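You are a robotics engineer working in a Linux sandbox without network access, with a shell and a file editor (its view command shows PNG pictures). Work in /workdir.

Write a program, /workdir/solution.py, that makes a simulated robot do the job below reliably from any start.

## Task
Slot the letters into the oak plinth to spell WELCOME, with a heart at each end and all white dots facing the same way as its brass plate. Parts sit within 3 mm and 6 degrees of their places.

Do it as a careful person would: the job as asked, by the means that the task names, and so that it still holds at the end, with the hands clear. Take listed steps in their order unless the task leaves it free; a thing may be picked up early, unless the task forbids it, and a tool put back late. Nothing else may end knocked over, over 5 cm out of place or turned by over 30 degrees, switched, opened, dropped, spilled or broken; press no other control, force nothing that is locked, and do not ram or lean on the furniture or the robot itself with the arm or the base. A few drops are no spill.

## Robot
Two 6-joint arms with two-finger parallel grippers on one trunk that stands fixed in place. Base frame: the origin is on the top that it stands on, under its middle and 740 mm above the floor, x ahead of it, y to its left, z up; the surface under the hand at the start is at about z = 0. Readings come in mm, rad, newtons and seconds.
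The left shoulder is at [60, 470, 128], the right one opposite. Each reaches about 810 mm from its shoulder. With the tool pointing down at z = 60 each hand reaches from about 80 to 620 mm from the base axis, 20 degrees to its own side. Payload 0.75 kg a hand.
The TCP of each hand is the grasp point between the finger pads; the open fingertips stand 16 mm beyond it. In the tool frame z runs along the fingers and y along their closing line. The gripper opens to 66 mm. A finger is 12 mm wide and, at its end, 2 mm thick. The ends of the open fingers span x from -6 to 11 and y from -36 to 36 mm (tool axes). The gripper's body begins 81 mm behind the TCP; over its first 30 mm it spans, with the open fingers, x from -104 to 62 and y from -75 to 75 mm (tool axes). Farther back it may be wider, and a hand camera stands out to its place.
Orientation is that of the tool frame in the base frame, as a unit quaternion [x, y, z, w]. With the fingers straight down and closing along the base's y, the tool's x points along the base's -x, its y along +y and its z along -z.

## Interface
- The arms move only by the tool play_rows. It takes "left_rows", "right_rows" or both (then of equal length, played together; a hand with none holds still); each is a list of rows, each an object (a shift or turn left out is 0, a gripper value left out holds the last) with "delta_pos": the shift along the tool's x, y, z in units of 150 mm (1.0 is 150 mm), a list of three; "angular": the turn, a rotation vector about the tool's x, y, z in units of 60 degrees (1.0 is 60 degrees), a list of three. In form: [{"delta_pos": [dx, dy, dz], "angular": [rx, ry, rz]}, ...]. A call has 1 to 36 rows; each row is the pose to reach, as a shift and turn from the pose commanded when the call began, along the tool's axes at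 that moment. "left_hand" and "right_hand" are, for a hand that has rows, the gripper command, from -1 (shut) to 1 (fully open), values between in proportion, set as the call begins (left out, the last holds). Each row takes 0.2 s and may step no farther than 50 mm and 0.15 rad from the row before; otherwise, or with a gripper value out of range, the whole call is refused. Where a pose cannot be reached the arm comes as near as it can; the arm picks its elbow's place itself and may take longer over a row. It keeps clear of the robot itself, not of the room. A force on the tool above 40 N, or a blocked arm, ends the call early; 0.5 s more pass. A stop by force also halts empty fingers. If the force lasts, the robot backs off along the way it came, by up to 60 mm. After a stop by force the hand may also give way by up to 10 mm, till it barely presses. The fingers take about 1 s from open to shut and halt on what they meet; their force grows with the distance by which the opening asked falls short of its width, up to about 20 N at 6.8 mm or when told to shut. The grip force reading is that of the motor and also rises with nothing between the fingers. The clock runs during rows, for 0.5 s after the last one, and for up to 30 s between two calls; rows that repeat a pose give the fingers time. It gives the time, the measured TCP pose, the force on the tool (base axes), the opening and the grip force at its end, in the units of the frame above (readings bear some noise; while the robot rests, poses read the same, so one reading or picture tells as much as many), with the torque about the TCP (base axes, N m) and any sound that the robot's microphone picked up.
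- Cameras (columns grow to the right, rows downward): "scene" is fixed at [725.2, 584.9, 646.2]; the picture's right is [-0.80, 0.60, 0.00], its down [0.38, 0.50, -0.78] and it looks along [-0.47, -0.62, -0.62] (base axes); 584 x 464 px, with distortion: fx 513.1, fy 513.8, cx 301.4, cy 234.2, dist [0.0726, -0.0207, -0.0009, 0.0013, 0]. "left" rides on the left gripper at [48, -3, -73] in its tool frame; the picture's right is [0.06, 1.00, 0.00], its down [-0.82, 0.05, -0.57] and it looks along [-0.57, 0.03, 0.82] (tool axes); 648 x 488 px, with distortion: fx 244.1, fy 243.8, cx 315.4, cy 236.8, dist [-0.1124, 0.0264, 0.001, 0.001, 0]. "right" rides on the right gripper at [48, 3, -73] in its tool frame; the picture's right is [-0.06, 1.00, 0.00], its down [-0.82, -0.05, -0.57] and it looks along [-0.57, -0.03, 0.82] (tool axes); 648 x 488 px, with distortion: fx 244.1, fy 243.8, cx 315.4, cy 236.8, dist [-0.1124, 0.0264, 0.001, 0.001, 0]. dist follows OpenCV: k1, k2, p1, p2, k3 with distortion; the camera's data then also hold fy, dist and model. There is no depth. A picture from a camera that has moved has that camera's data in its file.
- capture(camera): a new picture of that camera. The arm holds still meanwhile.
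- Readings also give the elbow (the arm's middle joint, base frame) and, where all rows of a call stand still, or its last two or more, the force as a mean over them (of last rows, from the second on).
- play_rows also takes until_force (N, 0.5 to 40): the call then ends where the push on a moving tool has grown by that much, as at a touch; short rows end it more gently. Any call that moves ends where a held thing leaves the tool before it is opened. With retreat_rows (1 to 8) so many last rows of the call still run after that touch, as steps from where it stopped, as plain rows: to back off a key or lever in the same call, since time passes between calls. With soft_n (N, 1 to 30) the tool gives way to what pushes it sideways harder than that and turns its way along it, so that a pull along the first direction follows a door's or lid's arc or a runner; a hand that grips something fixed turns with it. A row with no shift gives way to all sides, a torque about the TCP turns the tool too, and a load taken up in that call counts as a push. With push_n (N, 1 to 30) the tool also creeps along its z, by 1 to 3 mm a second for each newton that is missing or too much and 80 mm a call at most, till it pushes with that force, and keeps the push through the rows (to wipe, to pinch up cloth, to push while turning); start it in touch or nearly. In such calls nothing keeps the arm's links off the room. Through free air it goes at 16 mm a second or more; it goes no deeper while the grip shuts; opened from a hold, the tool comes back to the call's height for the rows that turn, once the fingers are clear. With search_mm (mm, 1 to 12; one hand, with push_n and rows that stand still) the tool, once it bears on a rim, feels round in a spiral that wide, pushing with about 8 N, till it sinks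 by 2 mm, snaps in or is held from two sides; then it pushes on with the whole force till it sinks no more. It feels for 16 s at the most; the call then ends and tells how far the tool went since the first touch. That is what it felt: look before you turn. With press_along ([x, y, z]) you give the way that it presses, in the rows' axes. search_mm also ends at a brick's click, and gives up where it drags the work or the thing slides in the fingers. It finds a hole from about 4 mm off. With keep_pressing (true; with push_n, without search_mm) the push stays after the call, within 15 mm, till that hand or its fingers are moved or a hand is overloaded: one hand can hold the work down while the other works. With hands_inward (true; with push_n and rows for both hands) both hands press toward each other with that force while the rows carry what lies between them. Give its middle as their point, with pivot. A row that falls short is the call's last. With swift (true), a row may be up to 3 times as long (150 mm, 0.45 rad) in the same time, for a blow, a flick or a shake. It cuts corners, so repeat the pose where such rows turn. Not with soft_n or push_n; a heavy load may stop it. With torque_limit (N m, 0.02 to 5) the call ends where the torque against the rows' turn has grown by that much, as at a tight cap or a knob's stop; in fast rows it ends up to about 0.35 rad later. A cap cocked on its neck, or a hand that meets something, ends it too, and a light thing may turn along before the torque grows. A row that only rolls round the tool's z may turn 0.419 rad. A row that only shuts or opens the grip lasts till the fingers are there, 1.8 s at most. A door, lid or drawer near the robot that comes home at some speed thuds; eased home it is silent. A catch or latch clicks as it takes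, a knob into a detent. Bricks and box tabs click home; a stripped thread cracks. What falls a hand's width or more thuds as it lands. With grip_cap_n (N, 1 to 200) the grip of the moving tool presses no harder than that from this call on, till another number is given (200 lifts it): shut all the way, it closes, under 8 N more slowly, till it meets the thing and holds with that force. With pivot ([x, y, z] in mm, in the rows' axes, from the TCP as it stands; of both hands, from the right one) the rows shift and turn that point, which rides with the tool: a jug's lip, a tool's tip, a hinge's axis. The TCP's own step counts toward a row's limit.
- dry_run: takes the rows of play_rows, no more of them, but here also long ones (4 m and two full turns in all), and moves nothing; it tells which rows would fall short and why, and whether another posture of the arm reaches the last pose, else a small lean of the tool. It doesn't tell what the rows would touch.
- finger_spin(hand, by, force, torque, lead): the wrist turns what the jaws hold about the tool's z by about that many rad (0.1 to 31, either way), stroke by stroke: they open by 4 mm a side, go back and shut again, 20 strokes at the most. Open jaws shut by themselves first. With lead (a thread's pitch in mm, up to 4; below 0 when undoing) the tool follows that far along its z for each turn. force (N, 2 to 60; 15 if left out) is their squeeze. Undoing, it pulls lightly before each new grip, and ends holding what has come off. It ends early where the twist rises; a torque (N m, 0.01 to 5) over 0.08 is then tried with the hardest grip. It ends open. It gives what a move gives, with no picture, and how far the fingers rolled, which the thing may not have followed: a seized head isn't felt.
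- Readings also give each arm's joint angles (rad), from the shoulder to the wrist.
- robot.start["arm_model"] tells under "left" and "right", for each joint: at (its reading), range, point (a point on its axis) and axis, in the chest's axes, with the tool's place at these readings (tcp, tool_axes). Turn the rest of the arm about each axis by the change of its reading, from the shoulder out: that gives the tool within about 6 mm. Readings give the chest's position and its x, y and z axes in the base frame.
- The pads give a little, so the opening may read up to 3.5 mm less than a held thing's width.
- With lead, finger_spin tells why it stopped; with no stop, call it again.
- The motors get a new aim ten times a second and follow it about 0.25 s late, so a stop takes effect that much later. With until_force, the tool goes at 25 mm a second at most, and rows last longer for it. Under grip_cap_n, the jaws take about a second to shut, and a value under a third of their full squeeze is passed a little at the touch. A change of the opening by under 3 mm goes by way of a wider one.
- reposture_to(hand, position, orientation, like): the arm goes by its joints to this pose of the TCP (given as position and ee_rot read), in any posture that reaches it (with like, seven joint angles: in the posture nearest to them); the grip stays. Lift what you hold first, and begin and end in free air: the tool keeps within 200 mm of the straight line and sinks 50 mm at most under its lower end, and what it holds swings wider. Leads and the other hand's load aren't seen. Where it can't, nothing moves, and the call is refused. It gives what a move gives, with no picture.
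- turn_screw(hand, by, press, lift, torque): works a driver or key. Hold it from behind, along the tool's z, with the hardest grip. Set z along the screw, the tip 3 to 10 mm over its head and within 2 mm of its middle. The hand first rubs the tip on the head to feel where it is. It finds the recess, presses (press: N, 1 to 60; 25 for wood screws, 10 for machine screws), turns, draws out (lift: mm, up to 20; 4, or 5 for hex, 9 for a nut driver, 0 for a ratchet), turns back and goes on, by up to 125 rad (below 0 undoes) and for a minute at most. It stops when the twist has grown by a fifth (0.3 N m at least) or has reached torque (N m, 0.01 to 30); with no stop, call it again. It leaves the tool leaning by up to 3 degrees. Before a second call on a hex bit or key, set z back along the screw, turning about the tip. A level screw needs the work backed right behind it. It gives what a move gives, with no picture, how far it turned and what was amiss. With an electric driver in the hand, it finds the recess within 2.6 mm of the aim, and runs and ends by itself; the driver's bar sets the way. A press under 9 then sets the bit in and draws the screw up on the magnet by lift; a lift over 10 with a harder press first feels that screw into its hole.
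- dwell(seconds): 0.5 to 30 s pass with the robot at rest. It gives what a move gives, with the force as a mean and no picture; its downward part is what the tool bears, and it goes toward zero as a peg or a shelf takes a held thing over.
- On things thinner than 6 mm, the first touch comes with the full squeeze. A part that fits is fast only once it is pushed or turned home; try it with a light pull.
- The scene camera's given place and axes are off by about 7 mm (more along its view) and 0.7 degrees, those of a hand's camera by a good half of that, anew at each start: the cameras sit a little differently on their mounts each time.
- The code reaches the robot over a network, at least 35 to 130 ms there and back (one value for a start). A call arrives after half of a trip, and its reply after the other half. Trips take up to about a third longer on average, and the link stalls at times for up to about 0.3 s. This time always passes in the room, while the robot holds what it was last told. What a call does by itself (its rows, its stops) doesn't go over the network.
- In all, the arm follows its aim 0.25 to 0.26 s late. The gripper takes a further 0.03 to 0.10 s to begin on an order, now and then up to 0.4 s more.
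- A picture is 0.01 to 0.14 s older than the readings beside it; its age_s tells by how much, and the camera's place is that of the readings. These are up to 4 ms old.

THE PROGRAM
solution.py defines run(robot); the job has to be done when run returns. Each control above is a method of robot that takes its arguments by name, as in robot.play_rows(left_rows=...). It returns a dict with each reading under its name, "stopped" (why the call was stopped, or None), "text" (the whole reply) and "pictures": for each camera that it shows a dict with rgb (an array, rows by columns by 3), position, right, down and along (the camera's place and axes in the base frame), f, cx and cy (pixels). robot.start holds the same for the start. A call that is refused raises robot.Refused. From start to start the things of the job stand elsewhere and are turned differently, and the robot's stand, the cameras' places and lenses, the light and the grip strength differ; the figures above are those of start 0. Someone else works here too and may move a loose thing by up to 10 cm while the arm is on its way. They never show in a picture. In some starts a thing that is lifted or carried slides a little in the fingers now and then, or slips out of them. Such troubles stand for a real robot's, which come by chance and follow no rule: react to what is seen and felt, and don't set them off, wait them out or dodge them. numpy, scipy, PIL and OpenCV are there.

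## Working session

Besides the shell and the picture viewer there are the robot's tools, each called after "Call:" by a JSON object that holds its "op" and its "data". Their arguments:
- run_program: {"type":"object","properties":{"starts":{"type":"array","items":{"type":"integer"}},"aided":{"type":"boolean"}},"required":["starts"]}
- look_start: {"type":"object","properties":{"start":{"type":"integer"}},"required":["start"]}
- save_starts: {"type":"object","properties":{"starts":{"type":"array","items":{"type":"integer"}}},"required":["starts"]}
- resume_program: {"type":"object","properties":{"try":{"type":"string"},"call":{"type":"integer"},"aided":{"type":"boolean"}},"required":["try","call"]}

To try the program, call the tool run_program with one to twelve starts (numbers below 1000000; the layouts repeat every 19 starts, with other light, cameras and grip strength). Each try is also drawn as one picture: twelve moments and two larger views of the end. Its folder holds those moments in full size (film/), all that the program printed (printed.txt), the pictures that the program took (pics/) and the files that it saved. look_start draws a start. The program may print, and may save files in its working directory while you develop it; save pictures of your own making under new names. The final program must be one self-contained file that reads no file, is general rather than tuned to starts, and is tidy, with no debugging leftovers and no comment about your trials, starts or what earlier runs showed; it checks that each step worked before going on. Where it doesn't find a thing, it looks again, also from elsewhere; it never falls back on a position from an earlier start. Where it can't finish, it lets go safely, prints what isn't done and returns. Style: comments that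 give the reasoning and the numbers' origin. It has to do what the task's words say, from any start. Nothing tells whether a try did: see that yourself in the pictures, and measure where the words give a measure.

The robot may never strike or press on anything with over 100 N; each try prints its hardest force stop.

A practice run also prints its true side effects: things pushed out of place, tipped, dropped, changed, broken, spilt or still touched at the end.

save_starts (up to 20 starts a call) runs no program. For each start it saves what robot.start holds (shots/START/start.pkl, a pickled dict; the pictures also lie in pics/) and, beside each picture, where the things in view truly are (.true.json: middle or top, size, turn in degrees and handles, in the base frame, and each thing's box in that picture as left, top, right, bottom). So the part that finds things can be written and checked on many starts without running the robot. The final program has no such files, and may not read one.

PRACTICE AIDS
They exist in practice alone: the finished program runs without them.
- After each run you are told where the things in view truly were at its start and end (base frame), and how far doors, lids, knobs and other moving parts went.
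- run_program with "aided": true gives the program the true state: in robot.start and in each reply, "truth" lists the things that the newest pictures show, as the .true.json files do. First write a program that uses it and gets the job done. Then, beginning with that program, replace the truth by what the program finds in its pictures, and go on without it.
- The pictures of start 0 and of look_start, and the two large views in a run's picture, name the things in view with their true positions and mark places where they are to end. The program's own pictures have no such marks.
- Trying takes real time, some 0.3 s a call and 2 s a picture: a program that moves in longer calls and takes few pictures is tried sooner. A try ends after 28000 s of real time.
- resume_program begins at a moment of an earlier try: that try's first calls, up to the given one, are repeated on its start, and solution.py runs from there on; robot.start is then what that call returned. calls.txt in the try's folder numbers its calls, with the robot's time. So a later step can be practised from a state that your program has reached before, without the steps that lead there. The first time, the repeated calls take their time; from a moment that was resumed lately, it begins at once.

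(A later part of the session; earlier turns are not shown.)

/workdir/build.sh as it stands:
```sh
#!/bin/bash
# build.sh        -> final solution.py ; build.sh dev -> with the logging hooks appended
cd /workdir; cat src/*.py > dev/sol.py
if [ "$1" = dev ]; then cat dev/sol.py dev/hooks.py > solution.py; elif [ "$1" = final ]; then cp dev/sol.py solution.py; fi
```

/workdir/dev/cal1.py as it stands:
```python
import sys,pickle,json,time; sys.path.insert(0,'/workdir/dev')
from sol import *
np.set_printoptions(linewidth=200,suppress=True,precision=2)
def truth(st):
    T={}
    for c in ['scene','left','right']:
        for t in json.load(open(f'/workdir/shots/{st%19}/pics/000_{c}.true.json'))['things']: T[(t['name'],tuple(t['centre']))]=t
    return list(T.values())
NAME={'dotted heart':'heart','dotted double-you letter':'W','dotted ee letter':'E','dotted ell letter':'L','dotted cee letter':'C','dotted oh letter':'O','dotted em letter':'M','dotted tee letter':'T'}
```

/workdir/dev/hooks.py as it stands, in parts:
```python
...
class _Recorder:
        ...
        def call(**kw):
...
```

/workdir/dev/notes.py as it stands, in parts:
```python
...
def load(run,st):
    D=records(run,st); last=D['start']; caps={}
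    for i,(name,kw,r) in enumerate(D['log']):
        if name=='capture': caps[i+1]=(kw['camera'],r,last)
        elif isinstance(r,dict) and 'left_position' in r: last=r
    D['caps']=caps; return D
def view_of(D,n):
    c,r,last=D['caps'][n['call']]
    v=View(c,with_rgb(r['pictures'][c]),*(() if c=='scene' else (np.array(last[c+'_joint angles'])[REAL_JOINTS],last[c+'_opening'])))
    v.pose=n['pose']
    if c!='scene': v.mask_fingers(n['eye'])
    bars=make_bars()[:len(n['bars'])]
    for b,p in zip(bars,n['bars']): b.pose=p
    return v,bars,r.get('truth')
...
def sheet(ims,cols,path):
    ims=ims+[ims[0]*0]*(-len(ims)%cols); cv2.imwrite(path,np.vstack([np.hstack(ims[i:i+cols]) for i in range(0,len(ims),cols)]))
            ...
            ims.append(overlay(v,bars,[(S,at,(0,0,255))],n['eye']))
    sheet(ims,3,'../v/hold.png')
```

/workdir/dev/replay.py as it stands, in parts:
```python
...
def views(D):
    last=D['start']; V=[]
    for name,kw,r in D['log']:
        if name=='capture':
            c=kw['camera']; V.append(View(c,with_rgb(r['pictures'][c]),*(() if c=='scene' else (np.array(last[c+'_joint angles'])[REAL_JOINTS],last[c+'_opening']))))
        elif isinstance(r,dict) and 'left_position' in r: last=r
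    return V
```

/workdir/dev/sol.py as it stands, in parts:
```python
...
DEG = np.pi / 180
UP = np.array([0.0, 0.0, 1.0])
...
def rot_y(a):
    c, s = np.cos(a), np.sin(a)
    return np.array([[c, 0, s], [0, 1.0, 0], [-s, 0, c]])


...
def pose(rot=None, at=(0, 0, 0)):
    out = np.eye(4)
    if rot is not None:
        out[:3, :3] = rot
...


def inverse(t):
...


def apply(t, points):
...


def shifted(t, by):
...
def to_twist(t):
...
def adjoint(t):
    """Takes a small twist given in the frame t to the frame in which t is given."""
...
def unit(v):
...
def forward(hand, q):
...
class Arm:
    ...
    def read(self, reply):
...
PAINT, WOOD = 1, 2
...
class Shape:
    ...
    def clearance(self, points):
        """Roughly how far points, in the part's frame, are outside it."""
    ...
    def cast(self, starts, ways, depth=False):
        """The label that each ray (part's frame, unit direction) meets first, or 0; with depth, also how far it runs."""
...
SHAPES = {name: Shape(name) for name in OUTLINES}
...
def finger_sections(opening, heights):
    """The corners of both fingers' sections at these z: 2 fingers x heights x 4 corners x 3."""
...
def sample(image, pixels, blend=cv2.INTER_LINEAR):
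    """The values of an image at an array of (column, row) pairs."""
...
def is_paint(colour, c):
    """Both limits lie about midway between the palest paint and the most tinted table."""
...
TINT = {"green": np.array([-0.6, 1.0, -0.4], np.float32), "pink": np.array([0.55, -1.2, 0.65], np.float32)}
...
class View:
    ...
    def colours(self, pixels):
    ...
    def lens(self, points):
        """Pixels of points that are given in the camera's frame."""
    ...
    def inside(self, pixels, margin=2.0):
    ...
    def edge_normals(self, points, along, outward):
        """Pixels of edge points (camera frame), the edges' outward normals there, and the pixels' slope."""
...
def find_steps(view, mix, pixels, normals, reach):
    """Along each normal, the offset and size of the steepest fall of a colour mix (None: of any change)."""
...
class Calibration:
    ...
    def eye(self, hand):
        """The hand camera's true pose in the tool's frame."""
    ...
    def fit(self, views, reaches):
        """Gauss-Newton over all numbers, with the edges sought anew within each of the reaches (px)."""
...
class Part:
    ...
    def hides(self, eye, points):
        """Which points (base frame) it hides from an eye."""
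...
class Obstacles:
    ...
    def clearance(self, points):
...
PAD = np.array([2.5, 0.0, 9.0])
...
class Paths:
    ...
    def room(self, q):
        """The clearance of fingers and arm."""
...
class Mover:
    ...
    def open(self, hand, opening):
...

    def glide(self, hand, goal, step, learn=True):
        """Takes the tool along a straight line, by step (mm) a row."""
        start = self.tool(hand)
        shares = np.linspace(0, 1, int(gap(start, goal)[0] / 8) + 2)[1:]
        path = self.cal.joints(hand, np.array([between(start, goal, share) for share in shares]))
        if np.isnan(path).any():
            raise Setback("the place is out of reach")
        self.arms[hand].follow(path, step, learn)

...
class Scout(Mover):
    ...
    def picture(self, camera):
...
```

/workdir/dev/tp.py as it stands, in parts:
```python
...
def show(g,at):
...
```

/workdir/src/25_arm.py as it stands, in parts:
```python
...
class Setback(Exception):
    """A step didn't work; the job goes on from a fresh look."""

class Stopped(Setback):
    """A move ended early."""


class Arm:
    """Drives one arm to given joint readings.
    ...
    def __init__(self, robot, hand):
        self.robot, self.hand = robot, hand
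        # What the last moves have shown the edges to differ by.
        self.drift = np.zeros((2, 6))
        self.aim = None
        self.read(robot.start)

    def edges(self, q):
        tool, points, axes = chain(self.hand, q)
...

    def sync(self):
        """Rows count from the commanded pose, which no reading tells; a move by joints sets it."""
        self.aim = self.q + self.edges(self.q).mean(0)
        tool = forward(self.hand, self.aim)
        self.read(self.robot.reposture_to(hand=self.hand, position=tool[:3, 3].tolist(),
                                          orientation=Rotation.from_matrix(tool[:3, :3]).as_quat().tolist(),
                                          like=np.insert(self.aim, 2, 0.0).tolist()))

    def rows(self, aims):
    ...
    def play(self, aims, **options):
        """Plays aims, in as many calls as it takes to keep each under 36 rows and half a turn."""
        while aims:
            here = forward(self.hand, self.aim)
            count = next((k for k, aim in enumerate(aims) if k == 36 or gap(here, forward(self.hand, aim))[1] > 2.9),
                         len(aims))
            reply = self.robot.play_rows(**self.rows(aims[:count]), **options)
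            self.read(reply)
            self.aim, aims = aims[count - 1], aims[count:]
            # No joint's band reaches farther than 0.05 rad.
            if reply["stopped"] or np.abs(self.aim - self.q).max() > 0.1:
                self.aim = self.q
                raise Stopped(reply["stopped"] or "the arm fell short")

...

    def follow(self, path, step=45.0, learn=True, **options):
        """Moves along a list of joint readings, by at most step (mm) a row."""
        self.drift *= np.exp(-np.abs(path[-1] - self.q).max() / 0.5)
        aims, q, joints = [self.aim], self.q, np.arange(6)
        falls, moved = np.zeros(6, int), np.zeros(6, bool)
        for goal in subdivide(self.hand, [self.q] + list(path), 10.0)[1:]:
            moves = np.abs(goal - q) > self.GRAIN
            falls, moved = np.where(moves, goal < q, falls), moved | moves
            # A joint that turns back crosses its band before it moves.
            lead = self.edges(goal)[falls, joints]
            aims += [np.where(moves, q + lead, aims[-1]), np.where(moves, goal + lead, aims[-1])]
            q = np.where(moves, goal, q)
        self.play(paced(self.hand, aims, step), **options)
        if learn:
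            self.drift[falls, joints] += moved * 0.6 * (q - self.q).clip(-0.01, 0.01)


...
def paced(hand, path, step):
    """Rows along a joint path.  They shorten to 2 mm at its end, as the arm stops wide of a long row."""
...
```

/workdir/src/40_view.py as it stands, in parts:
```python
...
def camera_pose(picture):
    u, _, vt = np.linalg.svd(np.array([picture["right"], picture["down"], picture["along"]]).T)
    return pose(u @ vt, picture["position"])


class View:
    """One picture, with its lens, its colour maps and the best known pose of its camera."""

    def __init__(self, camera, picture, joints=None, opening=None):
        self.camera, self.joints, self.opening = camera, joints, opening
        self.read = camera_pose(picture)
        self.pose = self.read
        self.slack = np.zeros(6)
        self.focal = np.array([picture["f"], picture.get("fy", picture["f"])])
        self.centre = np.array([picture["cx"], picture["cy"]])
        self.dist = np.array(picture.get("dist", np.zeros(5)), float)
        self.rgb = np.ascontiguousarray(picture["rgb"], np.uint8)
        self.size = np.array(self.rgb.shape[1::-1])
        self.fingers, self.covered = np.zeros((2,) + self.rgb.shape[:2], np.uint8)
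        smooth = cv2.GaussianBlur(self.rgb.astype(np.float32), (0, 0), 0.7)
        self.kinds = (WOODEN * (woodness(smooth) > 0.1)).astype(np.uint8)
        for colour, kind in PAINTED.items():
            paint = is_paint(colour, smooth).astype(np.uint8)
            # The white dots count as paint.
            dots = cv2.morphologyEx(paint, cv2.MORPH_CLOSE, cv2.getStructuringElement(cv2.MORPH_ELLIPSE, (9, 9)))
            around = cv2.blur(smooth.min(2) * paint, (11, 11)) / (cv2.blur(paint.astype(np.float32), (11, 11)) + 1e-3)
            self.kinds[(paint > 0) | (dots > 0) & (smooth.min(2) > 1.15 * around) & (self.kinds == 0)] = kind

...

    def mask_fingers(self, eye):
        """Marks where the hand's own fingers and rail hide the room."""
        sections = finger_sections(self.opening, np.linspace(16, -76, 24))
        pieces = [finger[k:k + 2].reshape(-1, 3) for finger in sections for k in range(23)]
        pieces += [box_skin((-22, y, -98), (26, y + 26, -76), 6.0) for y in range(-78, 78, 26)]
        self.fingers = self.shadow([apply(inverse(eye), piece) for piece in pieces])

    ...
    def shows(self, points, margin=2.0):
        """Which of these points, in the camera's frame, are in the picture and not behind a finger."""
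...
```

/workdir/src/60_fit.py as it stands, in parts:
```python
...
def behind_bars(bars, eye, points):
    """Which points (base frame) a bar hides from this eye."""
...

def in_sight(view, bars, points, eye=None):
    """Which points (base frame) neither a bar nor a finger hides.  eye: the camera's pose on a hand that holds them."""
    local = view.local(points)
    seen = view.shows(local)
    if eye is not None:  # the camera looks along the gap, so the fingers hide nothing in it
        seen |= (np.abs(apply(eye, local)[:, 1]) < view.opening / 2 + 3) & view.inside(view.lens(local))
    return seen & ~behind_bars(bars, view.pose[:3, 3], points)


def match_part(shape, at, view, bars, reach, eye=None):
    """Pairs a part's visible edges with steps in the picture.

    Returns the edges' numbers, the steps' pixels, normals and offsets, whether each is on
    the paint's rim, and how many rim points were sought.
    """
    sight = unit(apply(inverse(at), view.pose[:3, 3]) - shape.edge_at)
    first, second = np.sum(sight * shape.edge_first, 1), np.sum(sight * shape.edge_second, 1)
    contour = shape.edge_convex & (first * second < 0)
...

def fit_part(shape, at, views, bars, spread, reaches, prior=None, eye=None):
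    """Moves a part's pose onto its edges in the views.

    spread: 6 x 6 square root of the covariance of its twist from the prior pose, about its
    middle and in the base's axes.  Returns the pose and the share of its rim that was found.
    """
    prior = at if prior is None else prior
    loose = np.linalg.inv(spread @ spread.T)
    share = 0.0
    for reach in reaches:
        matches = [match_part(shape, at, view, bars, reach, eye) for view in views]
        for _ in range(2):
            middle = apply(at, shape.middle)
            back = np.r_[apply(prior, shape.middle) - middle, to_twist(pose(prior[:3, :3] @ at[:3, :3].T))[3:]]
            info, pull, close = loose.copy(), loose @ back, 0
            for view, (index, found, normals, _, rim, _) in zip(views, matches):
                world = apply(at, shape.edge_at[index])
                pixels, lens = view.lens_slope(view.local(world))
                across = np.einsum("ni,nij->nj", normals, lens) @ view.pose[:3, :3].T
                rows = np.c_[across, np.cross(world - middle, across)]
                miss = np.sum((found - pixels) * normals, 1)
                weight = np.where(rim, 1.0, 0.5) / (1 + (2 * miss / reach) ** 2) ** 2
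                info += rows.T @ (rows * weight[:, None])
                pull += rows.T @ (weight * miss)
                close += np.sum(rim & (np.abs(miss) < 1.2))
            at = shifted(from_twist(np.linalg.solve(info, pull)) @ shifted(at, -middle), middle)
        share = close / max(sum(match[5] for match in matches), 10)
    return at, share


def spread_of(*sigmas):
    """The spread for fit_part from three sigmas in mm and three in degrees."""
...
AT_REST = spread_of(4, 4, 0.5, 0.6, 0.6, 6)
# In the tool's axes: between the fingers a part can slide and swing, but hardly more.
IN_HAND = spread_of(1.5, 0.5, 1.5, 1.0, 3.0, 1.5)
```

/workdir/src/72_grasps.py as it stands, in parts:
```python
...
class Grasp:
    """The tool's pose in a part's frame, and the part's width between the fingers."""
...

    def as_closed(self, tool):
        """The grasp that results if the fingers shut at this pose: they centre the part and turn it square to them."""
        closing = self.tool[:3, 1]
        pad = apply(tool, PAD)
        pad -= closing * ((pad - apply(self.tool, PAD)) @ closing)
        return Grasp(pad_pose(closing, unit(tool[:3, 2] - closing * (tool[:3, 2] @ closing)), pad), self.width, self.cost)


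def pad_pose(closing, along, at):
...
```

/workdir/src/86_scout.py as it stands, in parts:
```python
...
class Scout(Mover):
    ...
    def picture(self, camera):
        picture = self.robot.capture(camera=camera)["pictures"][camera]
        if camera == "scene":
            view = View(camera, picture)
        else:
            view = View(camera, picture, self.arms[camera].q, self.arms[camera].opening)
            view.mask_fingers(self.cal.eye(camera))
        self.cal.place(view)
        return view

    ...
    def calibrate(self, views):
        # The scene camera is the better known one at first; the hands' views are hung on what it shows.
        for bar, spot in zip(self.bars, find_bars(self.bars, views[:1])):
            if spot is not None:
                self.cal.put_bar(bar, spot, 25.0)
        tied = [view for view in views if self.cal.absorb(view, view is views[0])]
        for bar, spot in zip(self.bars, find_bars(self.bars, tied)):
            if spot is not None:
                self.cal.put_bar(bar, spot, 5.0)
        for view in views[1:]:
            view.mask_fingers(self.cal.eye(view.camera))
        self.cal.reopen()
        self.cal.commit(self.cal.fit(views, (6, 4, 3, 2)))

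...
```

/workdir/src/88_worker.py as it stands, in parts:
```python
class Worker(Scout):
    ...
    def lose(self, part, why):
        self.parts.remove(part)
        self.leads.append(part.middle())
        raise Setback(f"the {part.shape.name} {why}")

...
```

```bash
cd /workdir && ls runs | tail -12; cat runs/011_start13/log.txt | grep -v "glide miss" | cut -c1-200 | head -120; cat dev/replay.py
```

```text
010_start23
010_start24
010_start25
010_start26
010_start29
010_start30
010_start33
011_start0
011_start13
012_start0
012_start12
012_start13
[46] SURVEY ['[477.7 -82.4   0. ] yaw 92 up [  0   0 100]', '[ 335.3 -293.7    0. ] yaw 90 up [  0   0 100]', '[345.7 116.5   0. ] yaw 91 up [  0   0 100]']
[46]     E [227.8 317.1   0. ] yaw 134 up [  0   0 100] inf
[46]     W [344.1 196.8   6.4] yaw 91 up [  0   0 100] 0.8
[46]     E [ 228.2 -306.2    0.1] yaw -113 up [  0   0 100] inf
[46]     M [ 402.7 -389.2    0.5] yaw 12 up [  0   0 100] 1.0
[46]     C [ 241.9 -121.7   -0.4] yaw 152 up [  0   0 100] inf
[46]     O [348.  -43.6   6. ] yaw 91 up [ -1   1 100] 0.4
[46]     L [239.   78.2   0. ] yaw 62 up [  0   0 100] inf
[46]     T [ 335.  -213.7    6.2] yaw 90 up [  0   0 100] 1.0
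[46]     heart [ 188.7 -227.4    0.2] yaw 133 up [  0   0 100] 0.8
[46]     heart [213.2   2.4   0.1] yaw -37 up [ -1   0 100] 0.5
[48]   look left [(283, 284), (83, 83), (118, 118)] slack [ 0.1 -0.1 -0.   0.  -0.   0. ]
[48] DOTS O 0.43 1.34
[48] PICK O->5 right A pad [-15.   0.  37.] x [1.  0.  0.3] lean 15>15 cost 1.4 SEAT
[52]   look right [(77, 77), (150, 150), (62, 62)] slack [-0.1 -0.  -0.2  0.   0.  -0. ]
[52]   locate O [-0.1 -0.   0.1  0.  -0.2 -0.3] share 0.98 TRUTH d [ 0.3  1.5 -0.5] dyaw -0.2 tilt 0 (est 0.4)
[58]   held 17.4 33.6 off plan [-0.5  0.   0.8  0.  -0.1  0. ]
[61]   look right [(146, 147), (0, 0), (87, 91)] slack [-0.1 -0.3  0.  -0.   0.1  0. ]
[61]   hold [ 1.2  0.4  0.7  0.  -1.6  0.5] 0.83 open 17.4 TRUTH d [-0.8  1.6  0.6] dyaw -0.3 tilt 2 (est 3.0)
[64]   look right [(141, 146), (0, 0), (57, 62)] slack [-0.  -0.2  0.2  0.   0.1  0. ]
[64]   hold [ 0.9  0.2  0.   0.1 -0.9 -0.1] 0.83 open 17.4 TRUTH d [-0.7  1.5  0.9] dyaw 0.2 tilt 2 (est 0.7)
[72]   look right [(208, 208), (0, 0), (80, 81)] slack [-0.1 -0.2  0.2  0.   0.1  0. ]
[72]   locate O [ 0.2 -0.1  0.2 -0.  -0.3 -0.4] share 1.00 TRUTH d [-0.4  1.5 -0.3] dyaw -0.2 tilt 0 (est 0.3)
[72] PICK M->6 right A pad [-13.   0.  57.] x [-0.9  0.  -0.5] lean 30>30 cost 3.1 SEAT
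[74]   look right [(171, 171), (27, 27), (0, 0)] slack [ 0.1 -0.   0.3 -0.  -0.   0.1]
[74]   locate M [-0.5 -0.3  0.3 -0.   0.  -0. ] share 1.00 TRUTH d [-0.8  0.4  0.3] dyaw -0.5 tilt 0 (est 0.0)
[78]   held 17.1 33.0 off plan [ 0.7  0.  -0.   0.  -0.3  0. ]
[81]   look right [(60, 60), (0, 0), (92, 92)] slack [ 0.  -0.1  0.3 -0.1 -0.  -0.1]
[81]   hold [-0.4  0.7 -0.1  0.5  0.1  0.2] 0.78 open 17.1 TRUTH d [-0.4  0.2  1.2] dyaw -0.5 tilt 2 (est 2.6)
[84]   look right [(33, 33), (0, 0), (70, 70)] slack [-0.2  0.1  0.4 -0.1 -0.1 -0. ]
[84]   hold [ 0.9  0.  -0.1  0.  -0.3  0.2] 0.48 open 17.1 TRUTH d [0.  1.5 1.4] dyaw 0.2 tilt 1 (est 0.4)
[94]   look right [(70, 70), (0, 0), (78, 78)] slack [-0.1  0.   0.3 -0.1 -0.  -0.1]
[94]   locate M [ 1.1  0.4  0.3 -0.2 -0.3  0.3] share 0.76 TRUTH d [-0.2  2.3 -0.2] dyaw -0.5 tilt 0 (est 0.3)
[94] PICK C->4 right A pad [-17.   0.  43.] x [1. 0. 0.] lean 0>0 cost 1.0 SEAT
[96]   look right [(121, 121), (33, 33), (88, 88)] slack [ 0.3  0.1  0.2  0.  -0.   0. ]
[96]   locate C [ 0.4 -0.6  0.2 -0.   0.1 -0.5] share 0.95 TRUTH d [ 0.5  2.  -0.8] dyaw -0.5 tilt 0 (est 0.3)
[100]   held 17.1 33.2 off plan [1.8 0.  1.5 0.  0.6 0. ]
[103]   look right [(76, 76), (45, 45), (44, 44)] slack [ 0.1 -0.1 -0.1 -0.  -0.   0. ]
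[103]   hold [ 1.6 -0.2  0.3 -0.1 -1.9 -0.4] 0.74 open 17.1 TRUTH d [0.1 1.8 1.3] dyaw -0.1 tilt 1 (est 2.5)
[106]   look right [(92, 92), (36, 36), (27, 34)] slack [ 0.2 -0.  -0.1  0.  -0.   0. ]
[106]   hold [ 0.1  0.  -0.   0.  -0.1 -0. ] 0.83 open 17.1 TRUTH d [-0.   1.9  1.3] dyaw 0.2 tilt 2 (est 0.7)
[113]   look right [(145, 145), (43, 43), (40, 41)] slack [-0.1 -0.2 -0.2 -0.  -0.   0. ]
[113]   locate C [ 0.2 -0.1  0.2 -0.1  0.2 -0.2] share 0.97 TRUTH d [-0.5  1.8 -0.4] dyaw -0.1 tilt 0 (est 0.2)
[113] PICK E->7 left A pad [-11.   0.  43.] x [ 1.   0.  -0.3] lean 15>15 cost 1.2 SEAT
[117]   look left [(50, 50), (0, 0), (41, 41)] slack [ 0.2 -0.1  0.   0.1  0.   0. ]
[117]   locate E [ 0.7 -0.   0.1  0.1 -0.1 -0.1] share 0.89 TRUTH d [ 0.3  1.7 -0.3] dyaw -0.2 tilt 0 (est 0.0)
[122]   held 17.1 32.9 off plan [ 0.5  0.  -0.2  0.  -0.   0. ]
[125]   look left [(75, 75), (0, 0), (89, 90)] slack [-0.2 -0.1  0.2 -0.  -0.   0. ]
[125]   hold [-2.1  0.1 -2.8  0.   3.6 -0.1] 0.86 open 17.1 TRUTH d [0.5 1.1 1. ] dyaw -0.1 tilt 3 (est 3.0)
[128]   look left [(86, 90), (0, 0), (51, 51)] slack [ 0.  -0.2 -0.1 -0.   0.   0. ]
[128]   hold [-0.2 -0.  -0.5 -0.   0.2  0.1] 0.74 open 17.1 TRUTH d [ 0.   1.5 -0.1] dyaw 0.1 tilt 1 (est 1.1)
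[138]   look left [(167, 170), (0, 0), (68, 68)] slack [-0.2 -0.5  0.3  0.   0.   0.1]
[138]   locate E [ 0.8 -0.4  0.1 -0.1  0.   0.1] share 0.89 TRUTH d [ 0.4  1.1 -0.4] dyaw 0.2 tilt 0 (est 0.1)
[138] PICK L->3 right A pad [-13.   0.  41.] x [1. 0. 0.] lean 0>0 cost 0.8 SEAT
[142]   look right [(26, 28), (0, 0), (80, 80)] slack [ 0.4 -0.1  0.   0.  -0.  -0. ]
[142]   locate L [ 0.6 -0.3  0.2 -0.  -0.2  0. ] share 1.00 TRUTH d [ 0.4  1.5 -0.3] dyaw -0.2 tilt 0 (est 0.2)
[149]   held 16.8 32.7 off plan [-0.1  0.  -0.2  0.   0.3  0. ]
[154]   look right [(41, 41), (54, 54), (20, 20)] slack [-0.1  0.1 -0.2 -0.  -0.   0. ]
[154]   hold [-0.4 -0.1  0.8  0.  -0.1  0.2] 0.7 open 16.8 TRUTH d [-0.7  1.   1.2] dyaw 0.3 tilt 0 (est 0.7)
[157]   look right [(53, 53), (46, 46), (0, 6)] slack [ 0.   0.2 -0.2  0.  -0.  -0. ]
[157]   hold [ 0.1 -0.1 -0.1 -0.1 -0.2  0.2] 0.73 open 16.8 TRUTH d [-0.8  1.5  1.5] dyaw 0.1 tilt 0 (est 0.2)
[166]   look right [(114, 114), (51, 51), (15, 16)] slack [-0.  -0.1 -0.1  0.   0.   0. ]
[166]   locate L [ 0.7  0.4  0.2 -0.1 -0.1 -0.6] share 1.00 TRUTH d [-0.1  1.1 -0.3] dyaw -0.5 tilt 0 (est 0.1)
[169]   look right [(16, 16), (35, 37), (154, 155)] slack [ 0.1  0.1  0.  -0.   0.   0. ]
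[169] DOTS heart 0.51 1.4
[169] PICK heart->8 left A pad [-1.  0. 41.] x [1. 0. 0.] lean 0>0 cost 0.7 SEAT
[173]   look left [(0, 0), (0, 0), (89, 89)] slack [-0.2  0.  -0.1  0.   0.  -0.1]
[173]   locate heart [ 0.3 -0.1  0.2  0.1  0.1 -0. ] share 0.94 TRUTH d [0.6 1.  0.5] dyaw 0.2 tilt 0 (est 0.5)
[176]   held 16.8 33.5 off plan [-1.2  0.   0.6  0.   0.1  0. ]
[179]   look left [(123, 123), (0, 0), (53, 53)] slack [-0.1 -0.   0.  -0.  -0.   0. ]
[179]   hold [ 0.4  0.1 -2.4 -0.1 -0.2  0.1] 0.66 open 16.8 TRUTH d [-0.1  1.2  1.9] dyaw -0.2 tilt 1 (est 0.5)
[182]   look left [(105, 106), (0, 0), (40, 40)] slack [-0.1  0.1  0.1 -0.  -0.   0. ]
[182]   hold [-0.1  0.1 -0.1  0.1  0.2 -0.2] 0.71 open 16.8 TRUTH d [-0.1  1.6  1.6] dyaw 0.3 tilt 1 (est 0.6)
[190]   look left [(149, 149), (17, 17), (47, 47)] slack [ 0.  -0.1 -0.1 -0.   0.   0.1]
[190]   locate heart [-0.5  0.4  0.2 -0.1  0.2 -0.1] share 0.94 TRUTH d [-0.5  0.9  0.5] dyaw 0.0 tilt 0 (est 0.3)
[190] PICK E->2 right A pad [-13.   0.  41.] x [1. 0. 0.] lean 0>0 cost 0.8 SEAT
[194]   look right [(41, 42), (121, 121), (139, 139)] slack [-0.1  0.1 -0.2 -0.  -0.   0.1]
[194]   locate E [-0.2 -0.6  0.  -0.  -0.1  0.2] share 1.00 TRUTH d [-0.3  1.4 -0.3] dyaw -0.4 tilt 0 (est 0.3)
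[198]   held 17.1 33.1 off plan [-0.1  0.  -1.2  0.   0.2  0. ]
[201]   look right [(26, 26), (68, 68), (0, 0)] slack [-0.   0.1 -0.2  0.  -0.  -0. ]
[201]   hold [-0.2 -0.3  0.9 -0.2  0.1 -0.3] 0.85 open 17.1 TRUTH d [-1.2  1.5  1.9] dyaw -0.1 tilt 1 (est 0.5)
[204]   look right [(37, 37), (29, 29), (0, 0)] slack [-0.3  0.2 -0.1  0.  -0.  -0. ]
[204]   hold [ 0.   0.  -0.1  0.  -0.  -0. ] 0.87 open 17.1 TRUTH d [-0.7  1.3  1.5] dyaw -0.4 tilt 0 (est 0.1)
[210]   look right [(82, 82), (54, 54), (0, 0)] slack [-0.   0.   0.2 -0.   0.   0. ]
[210]   locate E [-0.3 -0.1  0.3 -0.2 -0.4  0. ] share 0.97 TRUTH d [-0.5  1.  -0.2] dyaw 0.2 tilt 0 (est 0.4)
[210] PICK W->1 right A pad [-13.   0.  35.] x [0.7 0.  0.7] lean 45>45 cost 4.3 SEAT
[212]   look right [(0, 0), (0, 0), (135, 135)] slack [ 0.1  0.   0.2 -0.   0.  -0.1]
[212]   locate W [-0.7  0.4 -0.  -0.1 -0.1 -0.6] share 1.00 TRUTH d [ 0.5  1.8 -0.1] dyaw -0.3 tilt 0 (est 0.4)
[217]   held 17.4 0.7 off plan [0.8 0.  0.3 0.  0.3 0. ]
[220]   look right [(33, 33), (50, 50), (76, 76)] slack [-0.1 -0.   0.  -0.  -0.   0.1]
[220]   hold [ 0.7 -0.3  0.4 -0.8  3.   0.6] 0.13 open 16.8 TRUTH d [-1.6 -1.1 17. ] dyaw 0.7 tilt 12 (est 3.9)
[223]   look right [(70, 71), (56, 56), (38, 38)] slack [-0.3 -0.  -0.2 -0.  -0.1  0.1]
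[223]   hold [-0.5 -0.9 -1.8 -1.   2.3 -1.2] 0.24 open 16.8 TRUTH d [-1.2 -1.3 14.6] dyaw -0.5 tilt 8 (est 1.9)
[233]   look right [(124, 124), (48, 48), (86, 86)] slack [ 0.1 -0.1 -0.2 -0.  -0.  -0.1]
[233]   locate W [ 0.8 -0.1  0.2 -0.2  0.   0.1] share 0.93 TRUTH d [-0.5  1.3 -0.3] dyaw 0.3 tilt 0 (est 0.2)
[233] PICK heart->0 right A pad [-1.  0. 41.] x [-1.  0.  0.] lean 0>0 cost 0.7 SEAT
[236]   look right [(0, 0), (50, 50), (67, 67)] slack [ 0.1  0.1 -0.  -0.  -0.1  0. ]
[236]   locate heart [ 0.4  0.4  0.2 -0.  -0.1  0. ] share 1.00 TRUTH d [-0.8  1.5  0.6] dyaw 0.1 tilt 0 (est 0.3)
[239]   held 16.8 32.9 off plan [1.1 0.  1.6 0.  0.2 0. ]
[242]   look right [(126, 127), (76, 76), (4, 4)] slack [-0.3  0.2 -0.2 -0.   0.  -0.1]
[242]   hold [-0.4  0.1  0.2 -0.   0.3 -0.1] 0.75 open 16.8 TRUTH d [-1.1  0.8  1.5] dyaw 0.2 tilt 2 (est 1.2)
[245]   look right [(115, 115), (48, 48), (5, 8)] slack [-0.4  0.1 -0.2 -0.   0.  -0.1]
[245]   hold [ 0.2  0.1 -0.1  0.1 -0.1  0.2] 0.72 open 16.8 TRUTH d [-0.4  0.5  2.1] dyaw 0.2 tilt 0 (est 0.1)
[255]   look right [(148, 151), (69, 69), (91, 91)] slack [-0.4  0.1 -0.4  0.   0.  -0.1]
[255]   locate heart [-0.2  0.2  0.3 -0.1 -0.2  0.1] share 0.94 TRUTH d [-0.4  1.3  0.6] dyaw 0.2 tilt 0 (est 0.2)
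from cal1 import *
import glob
from PIL import Image
def records(run,st):
    d=glob.glob(f'/workdir/runs/{run}_start{st}')[0]; D=pickle.load(open(d+'/rec.pkl','rb'))
    files=[f for f in sorted(glob.glob(d+'/pics/*.png')) if not f.split('/')[-1].startswith('000_')]
    k=0
    for name,kw,r in D['log']:
        if isinstance(r,dict):
            for c,p in r['pictures'].items():
                assert files[k].endswith(c+'.png'),(files[k],c); p['file']=files[k]; k+=1
    return D
def with_rgb(p): return dict(p,rgb=np.array(Image.open(p['file']).convert('RGB')))
def views(D):
    last=D['start']; V=[]
    for name,kw,r in D['log']:
        if name=='capture':
            c=kw['camera']; V.append(View(c,with_rgb(r['pictures'][c]),*(() if c=='scene' else (np.array(last[c+'_joint angles'])[REAL_JOINTS],last[c+'_opening']))))
        elif isinstance(r,dict) and 'left_position' in r: last=r
    return V
```

View /workdir/start0/pics/000_scene.png

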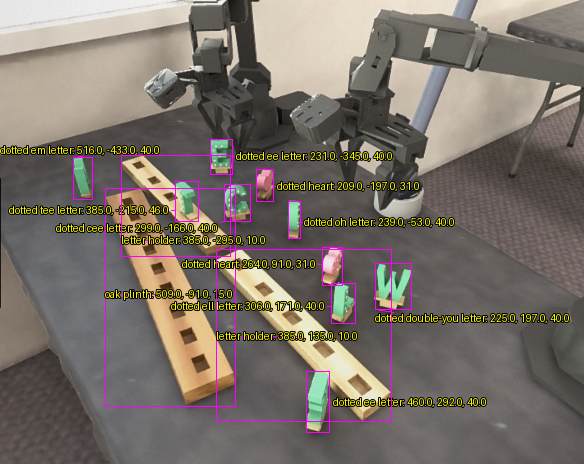

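```bash
cd /workdir && rm -f dev/SCENE && ./build.sh && cd dev && python3 - <<'E'
from notes import *
D=load('011',13)
ims=[]
for n in D['notes']:
    if n['kind']=='look' and n['hold'] and n['call'] in (61,81,125,179,220,223):
        v,bars,_=view_of(D,n); im=v.rgb[...,::-1].copy()
        cv2.putText(im,str(n['call'])+n['hold'][0],(5,20),0,.7,(0,255,255),2); ims.append(cv2.resize(im,None,fx=.8,fy=.8))
sheet(ims,3,'../v/hold.png')
E
```

```text
(no output)
```

View /workdir/v/hold.png

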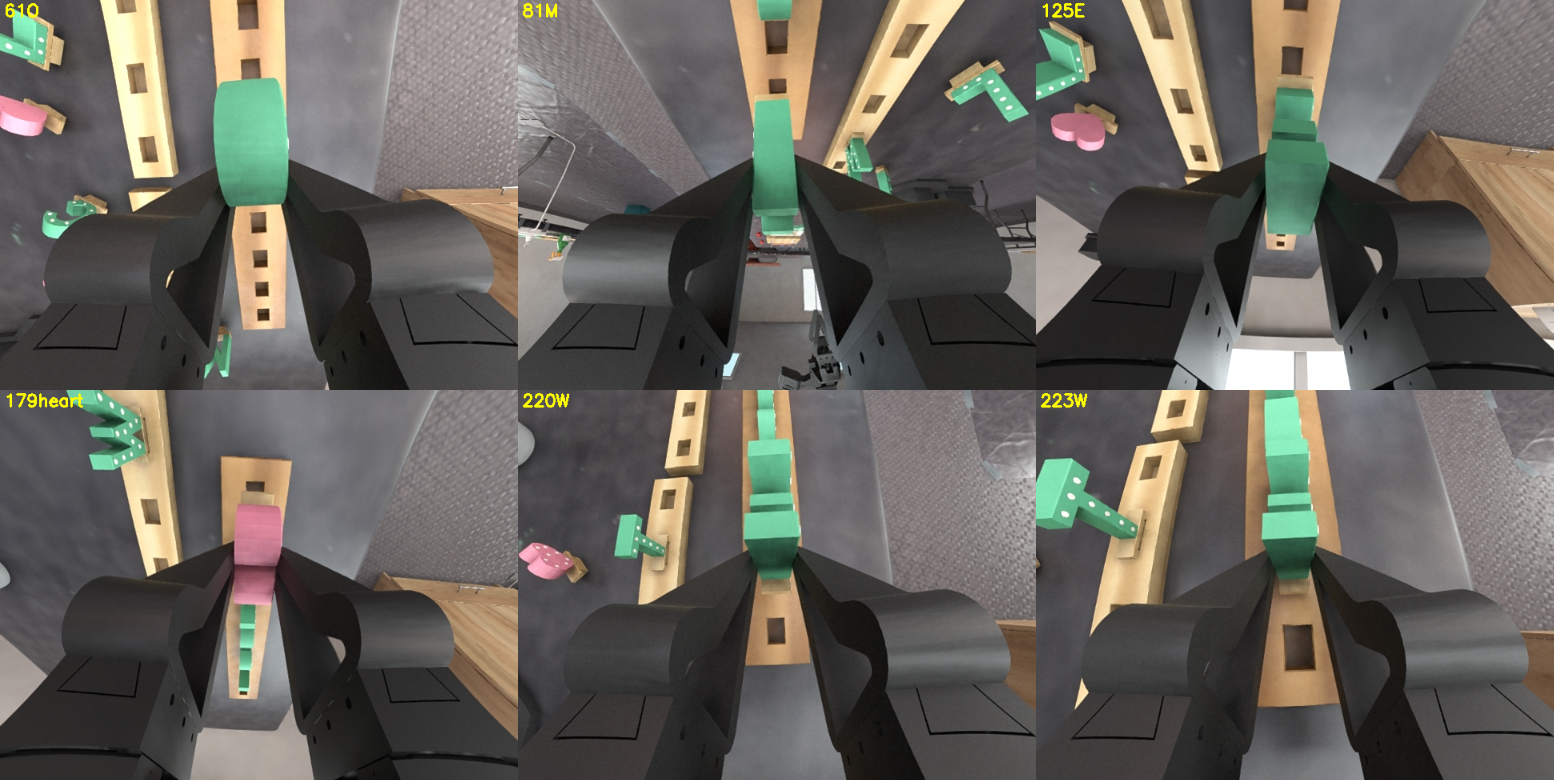

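```bash
cd /workdir && python3 - <<'E'
import re
p='src/60_fit.py'; s=open(p).read()
a=s.index('def match_part'); b=s.index('def fit_part')
s=s[:a]+'''def visible_edges(shape, at, view, bars, eye):
    """The edge points that a view shows of a part: their numbers, whether each is on the paint's rim,
    their places in the camera's frame, and their pixels and outward normals in the picture."""
    sight = unit(apply(inverse(at), view.pose[:3, 3]) - shape.edge_at)
    first, second = np.sum(sight * shape.edge_first, 1), np.sum(sight * shape.edge_second, 1)
    contour = shape.edge_convex & (first * second < 0)
    # Faces seen at under 8 degrees are too thin in the picture to tell their two edges apart.
    crease = (shape.edge_sharp | shape.edge_joint) & (np.minimum(first, second) > 0.14)
    index = np.flatnonzero(contour | crease)
    beside = shape.edge_at[index] + 0.4 * (shape.edge_first + shape.edge_second)[index]
    rim = (shape.edge_label[index] == PAINT) & (shape.edge_joint[index]
                                                | contour[index] & (shape.cast(beside, -sight[index]) != PAINT))
    free = (shape.cast(beside, sight[index]) == 0) & in_sight(view, bars, apply(at, shape.edge_at[index]), eye)
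    index, rim = index[free], rim[free]
    relative = inverse(view.pose) @ at
    points, rot = apply(relative, shape.edge_at[index]), relative[:3, :3]
    pixels, normals, _ = view.edge_normals(points, shape.edge_along[index] @ rot.T, shape.edge_out[index] @ rot.T)
    return index, rim, points, pixels, normals


def match_part(shape, at, view, bars, reach, eye=None):
    """Pairs a part's visible edges with steps in the picture; within a wide reach (px), only its rim.

    Returns the edges' numbers, the steps' pixels, normals and offsets, whether each is on
    the paint's rim, and how many rim points were sought.
    """
    index, rim, _, pixels, normals = visible_edges(shape, at, view, bars, eye)
    offset, fall = np.zeros(len(index)), np.zeros(len(index))
    for some, mix in ((rim, TINT[shape.colour]), (~rim & (reach <= 3), None)):
        if some.any():
            offset[some], fall[some] = find_steps(view, mix, pixels[some], normals[some], reach)
    found = pixels + offset[:, None] * normals
    on, off = (is_paint(shape.colour, view.colours(found + k * normals)) for k in (-1.5, 3.0))
    good = np.where(rim, (fall > 5) & on & ~off, fall > 15)
    return index[good], found[good], normals[good], offset[good], rim[good], int(rim.sum())


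'''+s[b:]
open(p,'w').write(s)
E
cat > src/62_held.py <<'E'
def edge_strength(slopes, colour, pixels, normals, rim):
    """From 0 to 1, how plainly a picture's slopes show an edge at each pixel, across its normal."""
    slope = sample(slopes, pixels)
    across = slope[..., :3] * normals[:, :1] + slope[..., 3:] * normals[:, 1:]
    # A rim against another letter shows only as a change of shade.
    return np.maximum(rim * -(across @ TINT[colour]) / 5, np.minimum(np.linalg.norm(across, axis=-1) / 6, 1 - 0.3 * rim)).clip(0, 1)


def find_held(shape, at, view, eye):
    tool = view.pose @ inverse(eye)
    pad = tool @ pose(at=PAD)
    smooth = cv2.GaussianBlur(view.rgb.astype(np.float32), (0, 0), 1.5)
    slopes = np.dstack(np.gradient(smooth, axis=(1, 0)))
    sight = unit(apply(inverse(pad), view.pose[:3, 3]) * [1, 0, 1])
    slides = np.array([a * sight + b * np.cross(sight, [0, 1, 0]) for a in np.arange(-30, 31, 3) for b in np.arange(-24, 24.1, 1)])
    slides = slides @ pad[:3, :3].T
    slides = slides[np.linalg.norm(slides - UP * slides[:, 2:].clip(-30, 0), axis=1) < 12]
    found = []
    for swing in np.arange(-90, 91, 3) * DEG:
        swung = pad @ pose(rot_y(swing)) @ inverse(pad) @ at
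        _, rim, points, _, normals = visible_edges(shape, swung, view, [], eye)
        pixels = view.lens(points + (slides @ view.pose[:3, :3])[:, None])
        scores = ((edge_strength(slopes, shape.colour, pixels, normals, rim) - 0.5) * view.inside(pixels)).sum(1)
        scores[shape.clearance(apply(inverse(swung), pad[:3, 3] - slides)) > 4] = -np.inf
        found.append((scores.max(), shifted(swung, slides[scores.argmax()])))
    return sorted(found, key=lambda guess: -guess[0])
E
./build.sh && cd dev && cat > th.py <<'E'
from notes import *
import time
D=load('011',13); rng=np.random.default_rng(0)
N=[n for n in D['notes'] if n['kind']=='look' and n['hold']]
ims=[]
for n in N[::2]+N[15:16]:
    v,bars,_=view_of(D,n); S=SHAPES[n['hold'][0]]; tool=v.pose@inverse(n['eye']); at=tool@inverse(n['hold'][1])
    t=time.time(); G=find_held(S,at,v,n['eye']); t=time.time()-t
    pad=tool@pose(at=PAD)
    print(n['call'],S.name,'%.1fs'%t,' | '.join('%.0f: %s'%(s,np.round(to_twist(inverse(pad)@g@inverse(at)@pad)[[0,2,4]]*[1,1,1/DEG]).astype(int)) for s,g in G[:8]))
E
python3 th.py
```

```text
61 O 0.3s 21: [2 1 6] | 19: [ -4  -9 -21] | 18: [1 0 3] | 18: [ -3  -5 -12] | 17: [-2 -5 -9] | 17: [0 0 0] | 17: [3 1 9] | 17: [ -4  -9 -24]
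81 M 0.4s 35: [0 0 0] | 32: [ 2 -3 -3] | 31: [0 0 3] | 29: [ 3  2 -6] | 27: [-2  2  6] | 27: [ 3 -2 -9] | 26: [-3 -5  9] | 26: [  4   3 -12]
103 C 0.4s 20: [0 0 0] | 16: [-3 -2 -6] | 15: [-3 -2 -9] | 15: [ -5  -3 -15] | 15: [-1 -1 -3] | 15: [ -6  -7 -24] | 15: [ -5  -6 -18] | 15: [1 1 3]
125 E 0.4s 31: [ 1  4 -3] | 26: [ 1  0 -6] | 24: [-1  3 -9] | 22: [0 4 0] | 20: [ -2   2 -12] | 20: [0 4 3] | 19: [ -4  -2 -15] | 17: [ -4   1 -18]
154 L 0.3s 33: [-1 -1  0] | 30: [-4  1 -3] | 30: [-3 -2 -6] | 29: [-2  3  3] | 26: [-2  3  6] | 21: [-2  3  9] | 20: [-4 -3 -9] | 17: [ 2  1 12]
179 heart 0.3s 24: [ 0  4 -3] | 23: [0 4 0] | 21: [-2  6  6] | 21: [0 4 3] | 21: [ -3   5 -12] | 20: [ 1  8 15] | 20: [-2  6  9] | 20: [  4   9 -87]
201 E 0.3s 26: [0 0 0] | 20: [-3 -1 -6] | 20: [-2 -1 -3] | 17: [-2  2  3] | 16: [-4 -2 -9] | 16: [-1  3  6] | 10: [ 2  1 12] | 10: [ -5  -3 -12]
220 W 0.3s 40: [ -6  10 -12] | 36: [-6 14 -9] | 32: [ -6  10 -15] | 28: [-6 17 -6] | 25: [-1 13 -3] | 25: [ -3   9 -18] | 22: [ -5  11 -21] | 18: [ 2 11  0]
242 heart 0.3s 25: [-1  3  3] | 23: [0 0 0] | 21: [-1  3  6] | 21: [ 0  0 -3] | 20: [0 0 9] | 20: [-2  2 -6] | 19: [-1 -1 -9] | 19: [ 3  2 24]
223 W 0.4s 37: [-9  9 -9] | 30: [-8 12 -6] | 27: [ -9   9 -12] | 22: [-7 13 -3] | 22: [ -9   9 -15] | 19: [ -8   9 -18] | 19: [-2  9  0] | 18: [ -8   6 -21]
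```

```bash
cd /workdir && rm src/62_held.py src/88_worker.py && python3 - <<'E'
p='src/60_fit.py'; s=open(p).read()
a=s.index('def in_sight'); b=s.index('def visible_edges')
s=s[:a]+'''def in_sight(view, bars, points, held=False):
    """Which points (base frame) neither a bar nor a finger hides."""
    local = view.local(points)
    seen = view.shows(local)
    if held and view.camera != "scene":  # a hand's camera looks along the gap, so the fingers hide nothing in it
        seen |= (np.abs(apply(view.eye, local)[:, 1]) < view.opening / 2 + 3) & view.inside(view.lens(local))
    return seen & ~behind_bars(bars, view.pose[:3, 3], points)


'''+s[b:]
s=s.replace('visible_edges(shape, at, view, bars, eye)','visible_edges(shape, at, view, bars, held)').replace('shape.edge_at[index]), eye)','shape.edge_at[index]), held)')
s=s.replace('reach, eye=None):','reach, held=False):').replace('reaches, prior=None, eye=None):','reaches, held=False):').replace('reach, eye) for view','reach, held) for view')
s=s.replace('    prior = at if prior is None else prior\n    loose = np.linalg.inv(spread @ spread.T)\n    share = 0.0\n','    prior, loose, share = at, np.linalg.inv(spread @ spread.T), 0.0\n')
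s=s.replace('its twist from the prior pose, about its','its twist from the given pose, about its')
s=s[:s.index("# In the tool's axes: between")].rstrip()+'\n\n\n'
open(p,'w').write(s)

p='src/40_view.py'; s=open(p).read()
s=s.replace('''joints=None, opening=None):
        self.camera, self.joints, self.opening = camera, joints, opening
''','''joints=None):
        self.camera, self.joints = camera, joints
        self.eye = self.opening = None
''')
s=s.replace('''    def mask_fingers(self, eye):
        """Marks where the hand's own fingers and rail hide the room."""
        sections = finger_sections(self.opening, np.linspace(16, -76, 24))''','''    def mask_fingers(self, eye, opening):
        """Marks what a gripper's fingers and rail hide.  eye: the camera's pose in that tool's frame."""
        self.eye, self.opening = eye, opening
        sections = finger_sections(opening, np.linspace(16, -76, 24))''')
open(p,'w').write(s)

p='src/25_arm.py'; s=open(p).read()
s=s.replace('''

class Stopped(Setback):
    """A move ended early."""
''','')
s=s.replace('raise Stopped(','raise Setback(')
s=s.replace('''    def sync(self):''','''    def call(self, control, **arguments):
        try:
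            reply = control(**arguments)
        except self.robot.Refused as refusal:
            raise Setback(f"a move was refused: {refusal}") from refusal
        self.read(reply)
        return reply

    def sync(self):''')
s=s.replace('''        self.read(self.robot.reposture_to(hand=self.hand, position=tool[:3, 3].tolist(),
                                          orientation=Rotation.from_matrix(tool[:3, :3]).as_quat().tolist(),
                                          like=np.insert(self.aim, 2, 0.0).tolist()))
''','''        self.call(self.robot.reposture_to, hand=self.hand, position=tool[:3, 3].tolist(),
                  orientation=Rotation.from_matrix(tool[:3, :3]).as_quat().tolist(),
                  like=np.insert(self.aim, 2, 0.0).tolist())
''')
s=s.replace('''            reply = self.robot.play_rows(**self.rows(aims[:count]), **options)
            self.read(reply)
''','''            reply = self.call(self.robot.play_rows, **self.rows(aims[:count]), **options)
''')
s=s.replace('''    def follow(self''','''    def feel_for_hole(self):
        """Presses lightly down and feels round in a spiral."""
        down = -forward(self.hand, self.aim)[2, :3]
        self.call(self.robot.play_rows, **self.rows([self.aim]), push_n=8, search_mm=7, press_along=down.tolist())
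        self.sync()

    def follow(self''')
s=s.replace('learn=True, **options):','learn=True):').replace('paced(self.hand, aims, step), **options)','paced(self.hand, aims, step))')
s=s.replace('        self.aim = None\n        self.read(robot.start)\n','        self.read(robot.start)\n        self.aim = self.q\n')
open(p,'w').write(s)

p='src/86_scout.py'; s=open(p).read()
s=s.replace('''View(camera, picture, self.arms[camera].q, self.arms[camera].opening)
            view.mask_fingers(self.cal.eye(camera))''','''View(camera, picture, self.arms[camera].q)
            view.mask_fingers(self.cal.eye(camera), self.arms[camera].opening)''')
s=s.replace('view.mask_fingers(self.cal.eye(view.camera))','view.mask_fingers(self.cal.eye(view.camera), view.opening)')
open(p,'w').write(s)
E
cat > src/74_held.py <<'E'
# ---------------------------------------------------------------------------
# Measuring how a part sits in the fingers
# ---------------------------------------------------------------------------

# In the tool's axes: between the fingers a part can slide and swing, but hardly more.
IN_HAND = spread_of(1.5, 0.5, 1.5, 1.0, 3.0, 1.5)


def fit_held(shape, grasp, views, bars):
    """The grasp that the views show, the first being the hand's own, and the share of the rim that they show."""
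    tool = views[0].pose @ inverse(views[0].eye)
    at = tool @ inverse(grasp.tool)
    spread = adjoint(shifted(tool @ pose(at=PAD), -apply(at, shape.middle))) @ IN_HAND
    at, share = fit_part(shape, at, views, bars, spread, (6, 4, 3, 2), held=True)
    return grasp.moved_to(inverse(at) @ tool), share


def edge_scores(shape, at, shifts, view, slopes):
    """For each shift of a held part: the number of its edge points that lie on steps in a view, less those that don't."""
    _, rim, points, _, normals = visible_edges(shape, at, view, [], True)
    pixels = view.lens(points + (shifts @ view.pose[:3, :3])[:, None])
    slope = sample(slopes, pixels)
    across = slope[..., :3] * normals[:, :1] + slope[..., 3:] * normals[:, 1:]
    # A plain edge changes the colour by 6 or more a pixel.  A rim against another letter changes only the shade.
    strength = np.maximum(rim * -(across @ TINT[shape.colour]) / 6,
                          np.minimum(np.linalg.norm(across, axis=-1) / 6, 1 - 0.3 * rim))
    return ((2 * strength.clip(0, 1) - 1) * view.inside(pixels)).sum(1)


def seek_held(shape, grasp, views):
    """Like fit_held, for a part that may have slid and swung far."""
    tool = views[0].pose @ inverse(views[0].eye)
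    pad = tool @ pose(at=PAD)
    slopes = [np.dstack(np.gradient(cv2.GaussianBlur(view.rgb.astype(np.float32), (0, 0), 1.2), axis=(1, 0)))
              for view in views]

    def scores(at, shifts):
        return sum(edge_scores(shape, at, shifts, *pair) for pair in zip(views, slopes))

    steps = np.arange(-30, 31, 1.5)
    slides = np.array([(x, 0, z) for x in steps for z in steps if np.hypot(x, z) <= 30]) @ pad[:3, :3].T
    found = []
    for swing in np.arange(-100, 101, 4) * DEG:
        at = pad @ pose(rot_y(swing)) @ inverse(grasp.tool @ pose(at=PAD))
        # The pads are still on the part.
        shifts = slides[shape.clearance(apply(inverse(at), pad[:3, 3] - slides)) < 6]
        worth = scores(at, shifts)
        found.append((worth.max(), inverse(shifted(at, shifts[worth.argmax()])) @ tool))
    fits = [fit_held(shape, grasp.moved_to(guess), views, []) for _, guess in sorted(found, key=lambda f: -f[0])[:6]]
    return max(fits, key=lambda fit: scores(tool @ inverse(fit[0].tool), np.zeros((1, 3)))[0])


E
python3 - <<'E'
p='/workdir/src/72_grasps.py'; s=open(p).read()
s=s.replace('''    def as_closed(self, tool):''','''    def moved_to(self, tool):
        return Grasp(tool, self.width, self.cost)

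    def as_closed(self, tool):''')
s=s.replace("return Grasp(pad_pose(closing, unit(tool[:3, 2] - closing * (tool[:3, 2] @ closing)), pad), self.width, self.cost)","return self.moved_to(pad_pose(closing, unit(tool[:3, 2] - closing * (tool[:3, 2] @ closing)), pad))")
open(p,'w').write(s)
E
grep -h '"position"' -A3 shots/*/pics/000_scene.json | tr -d ' \n' | sed 's/"position"/\n/g' | cut -c1-28 | tr '\n' ' '; ls shots/0 shots/0/pics
```

```text
{ :[725.2,584.9,646.2],"right" :[999.9,614.5,813.9],"right" :[659.7,-646.8,784.8],"right :[942.8,-292.4,729.6],"right :[967.8,278.9,680.9],"right" :[815.1,-512.7,683.9],"right :[616.6,-554.8,830.8],"right :[1125.6,551.1,778.1],"right :[-297.7,-469.3,869.9],"righ :[-154.4,321.8,924.3],"right :[925.9,197.3,731.2],"right" :[746.9,-360.6,927.0],"right :[958.0,96.3,651.8],"right": :[62.7,513.0,861.5],"right": :[907.4,-221.4,928.4],"right :[990.5,-191.3,702.2],"right :[1058.2,-83.8,725.7],"right :[944.8,126.7,631.0],"right" :[813.2,383.2,721.7],"right" shots/0:
pics
start.pkl

shots/0/pics:
000_left.json
000_left.png
000_left.true.json
000_right.json
000_right.png
000_right.true.json
000_scene.json
000_scene.png
000_scene.true.json
```

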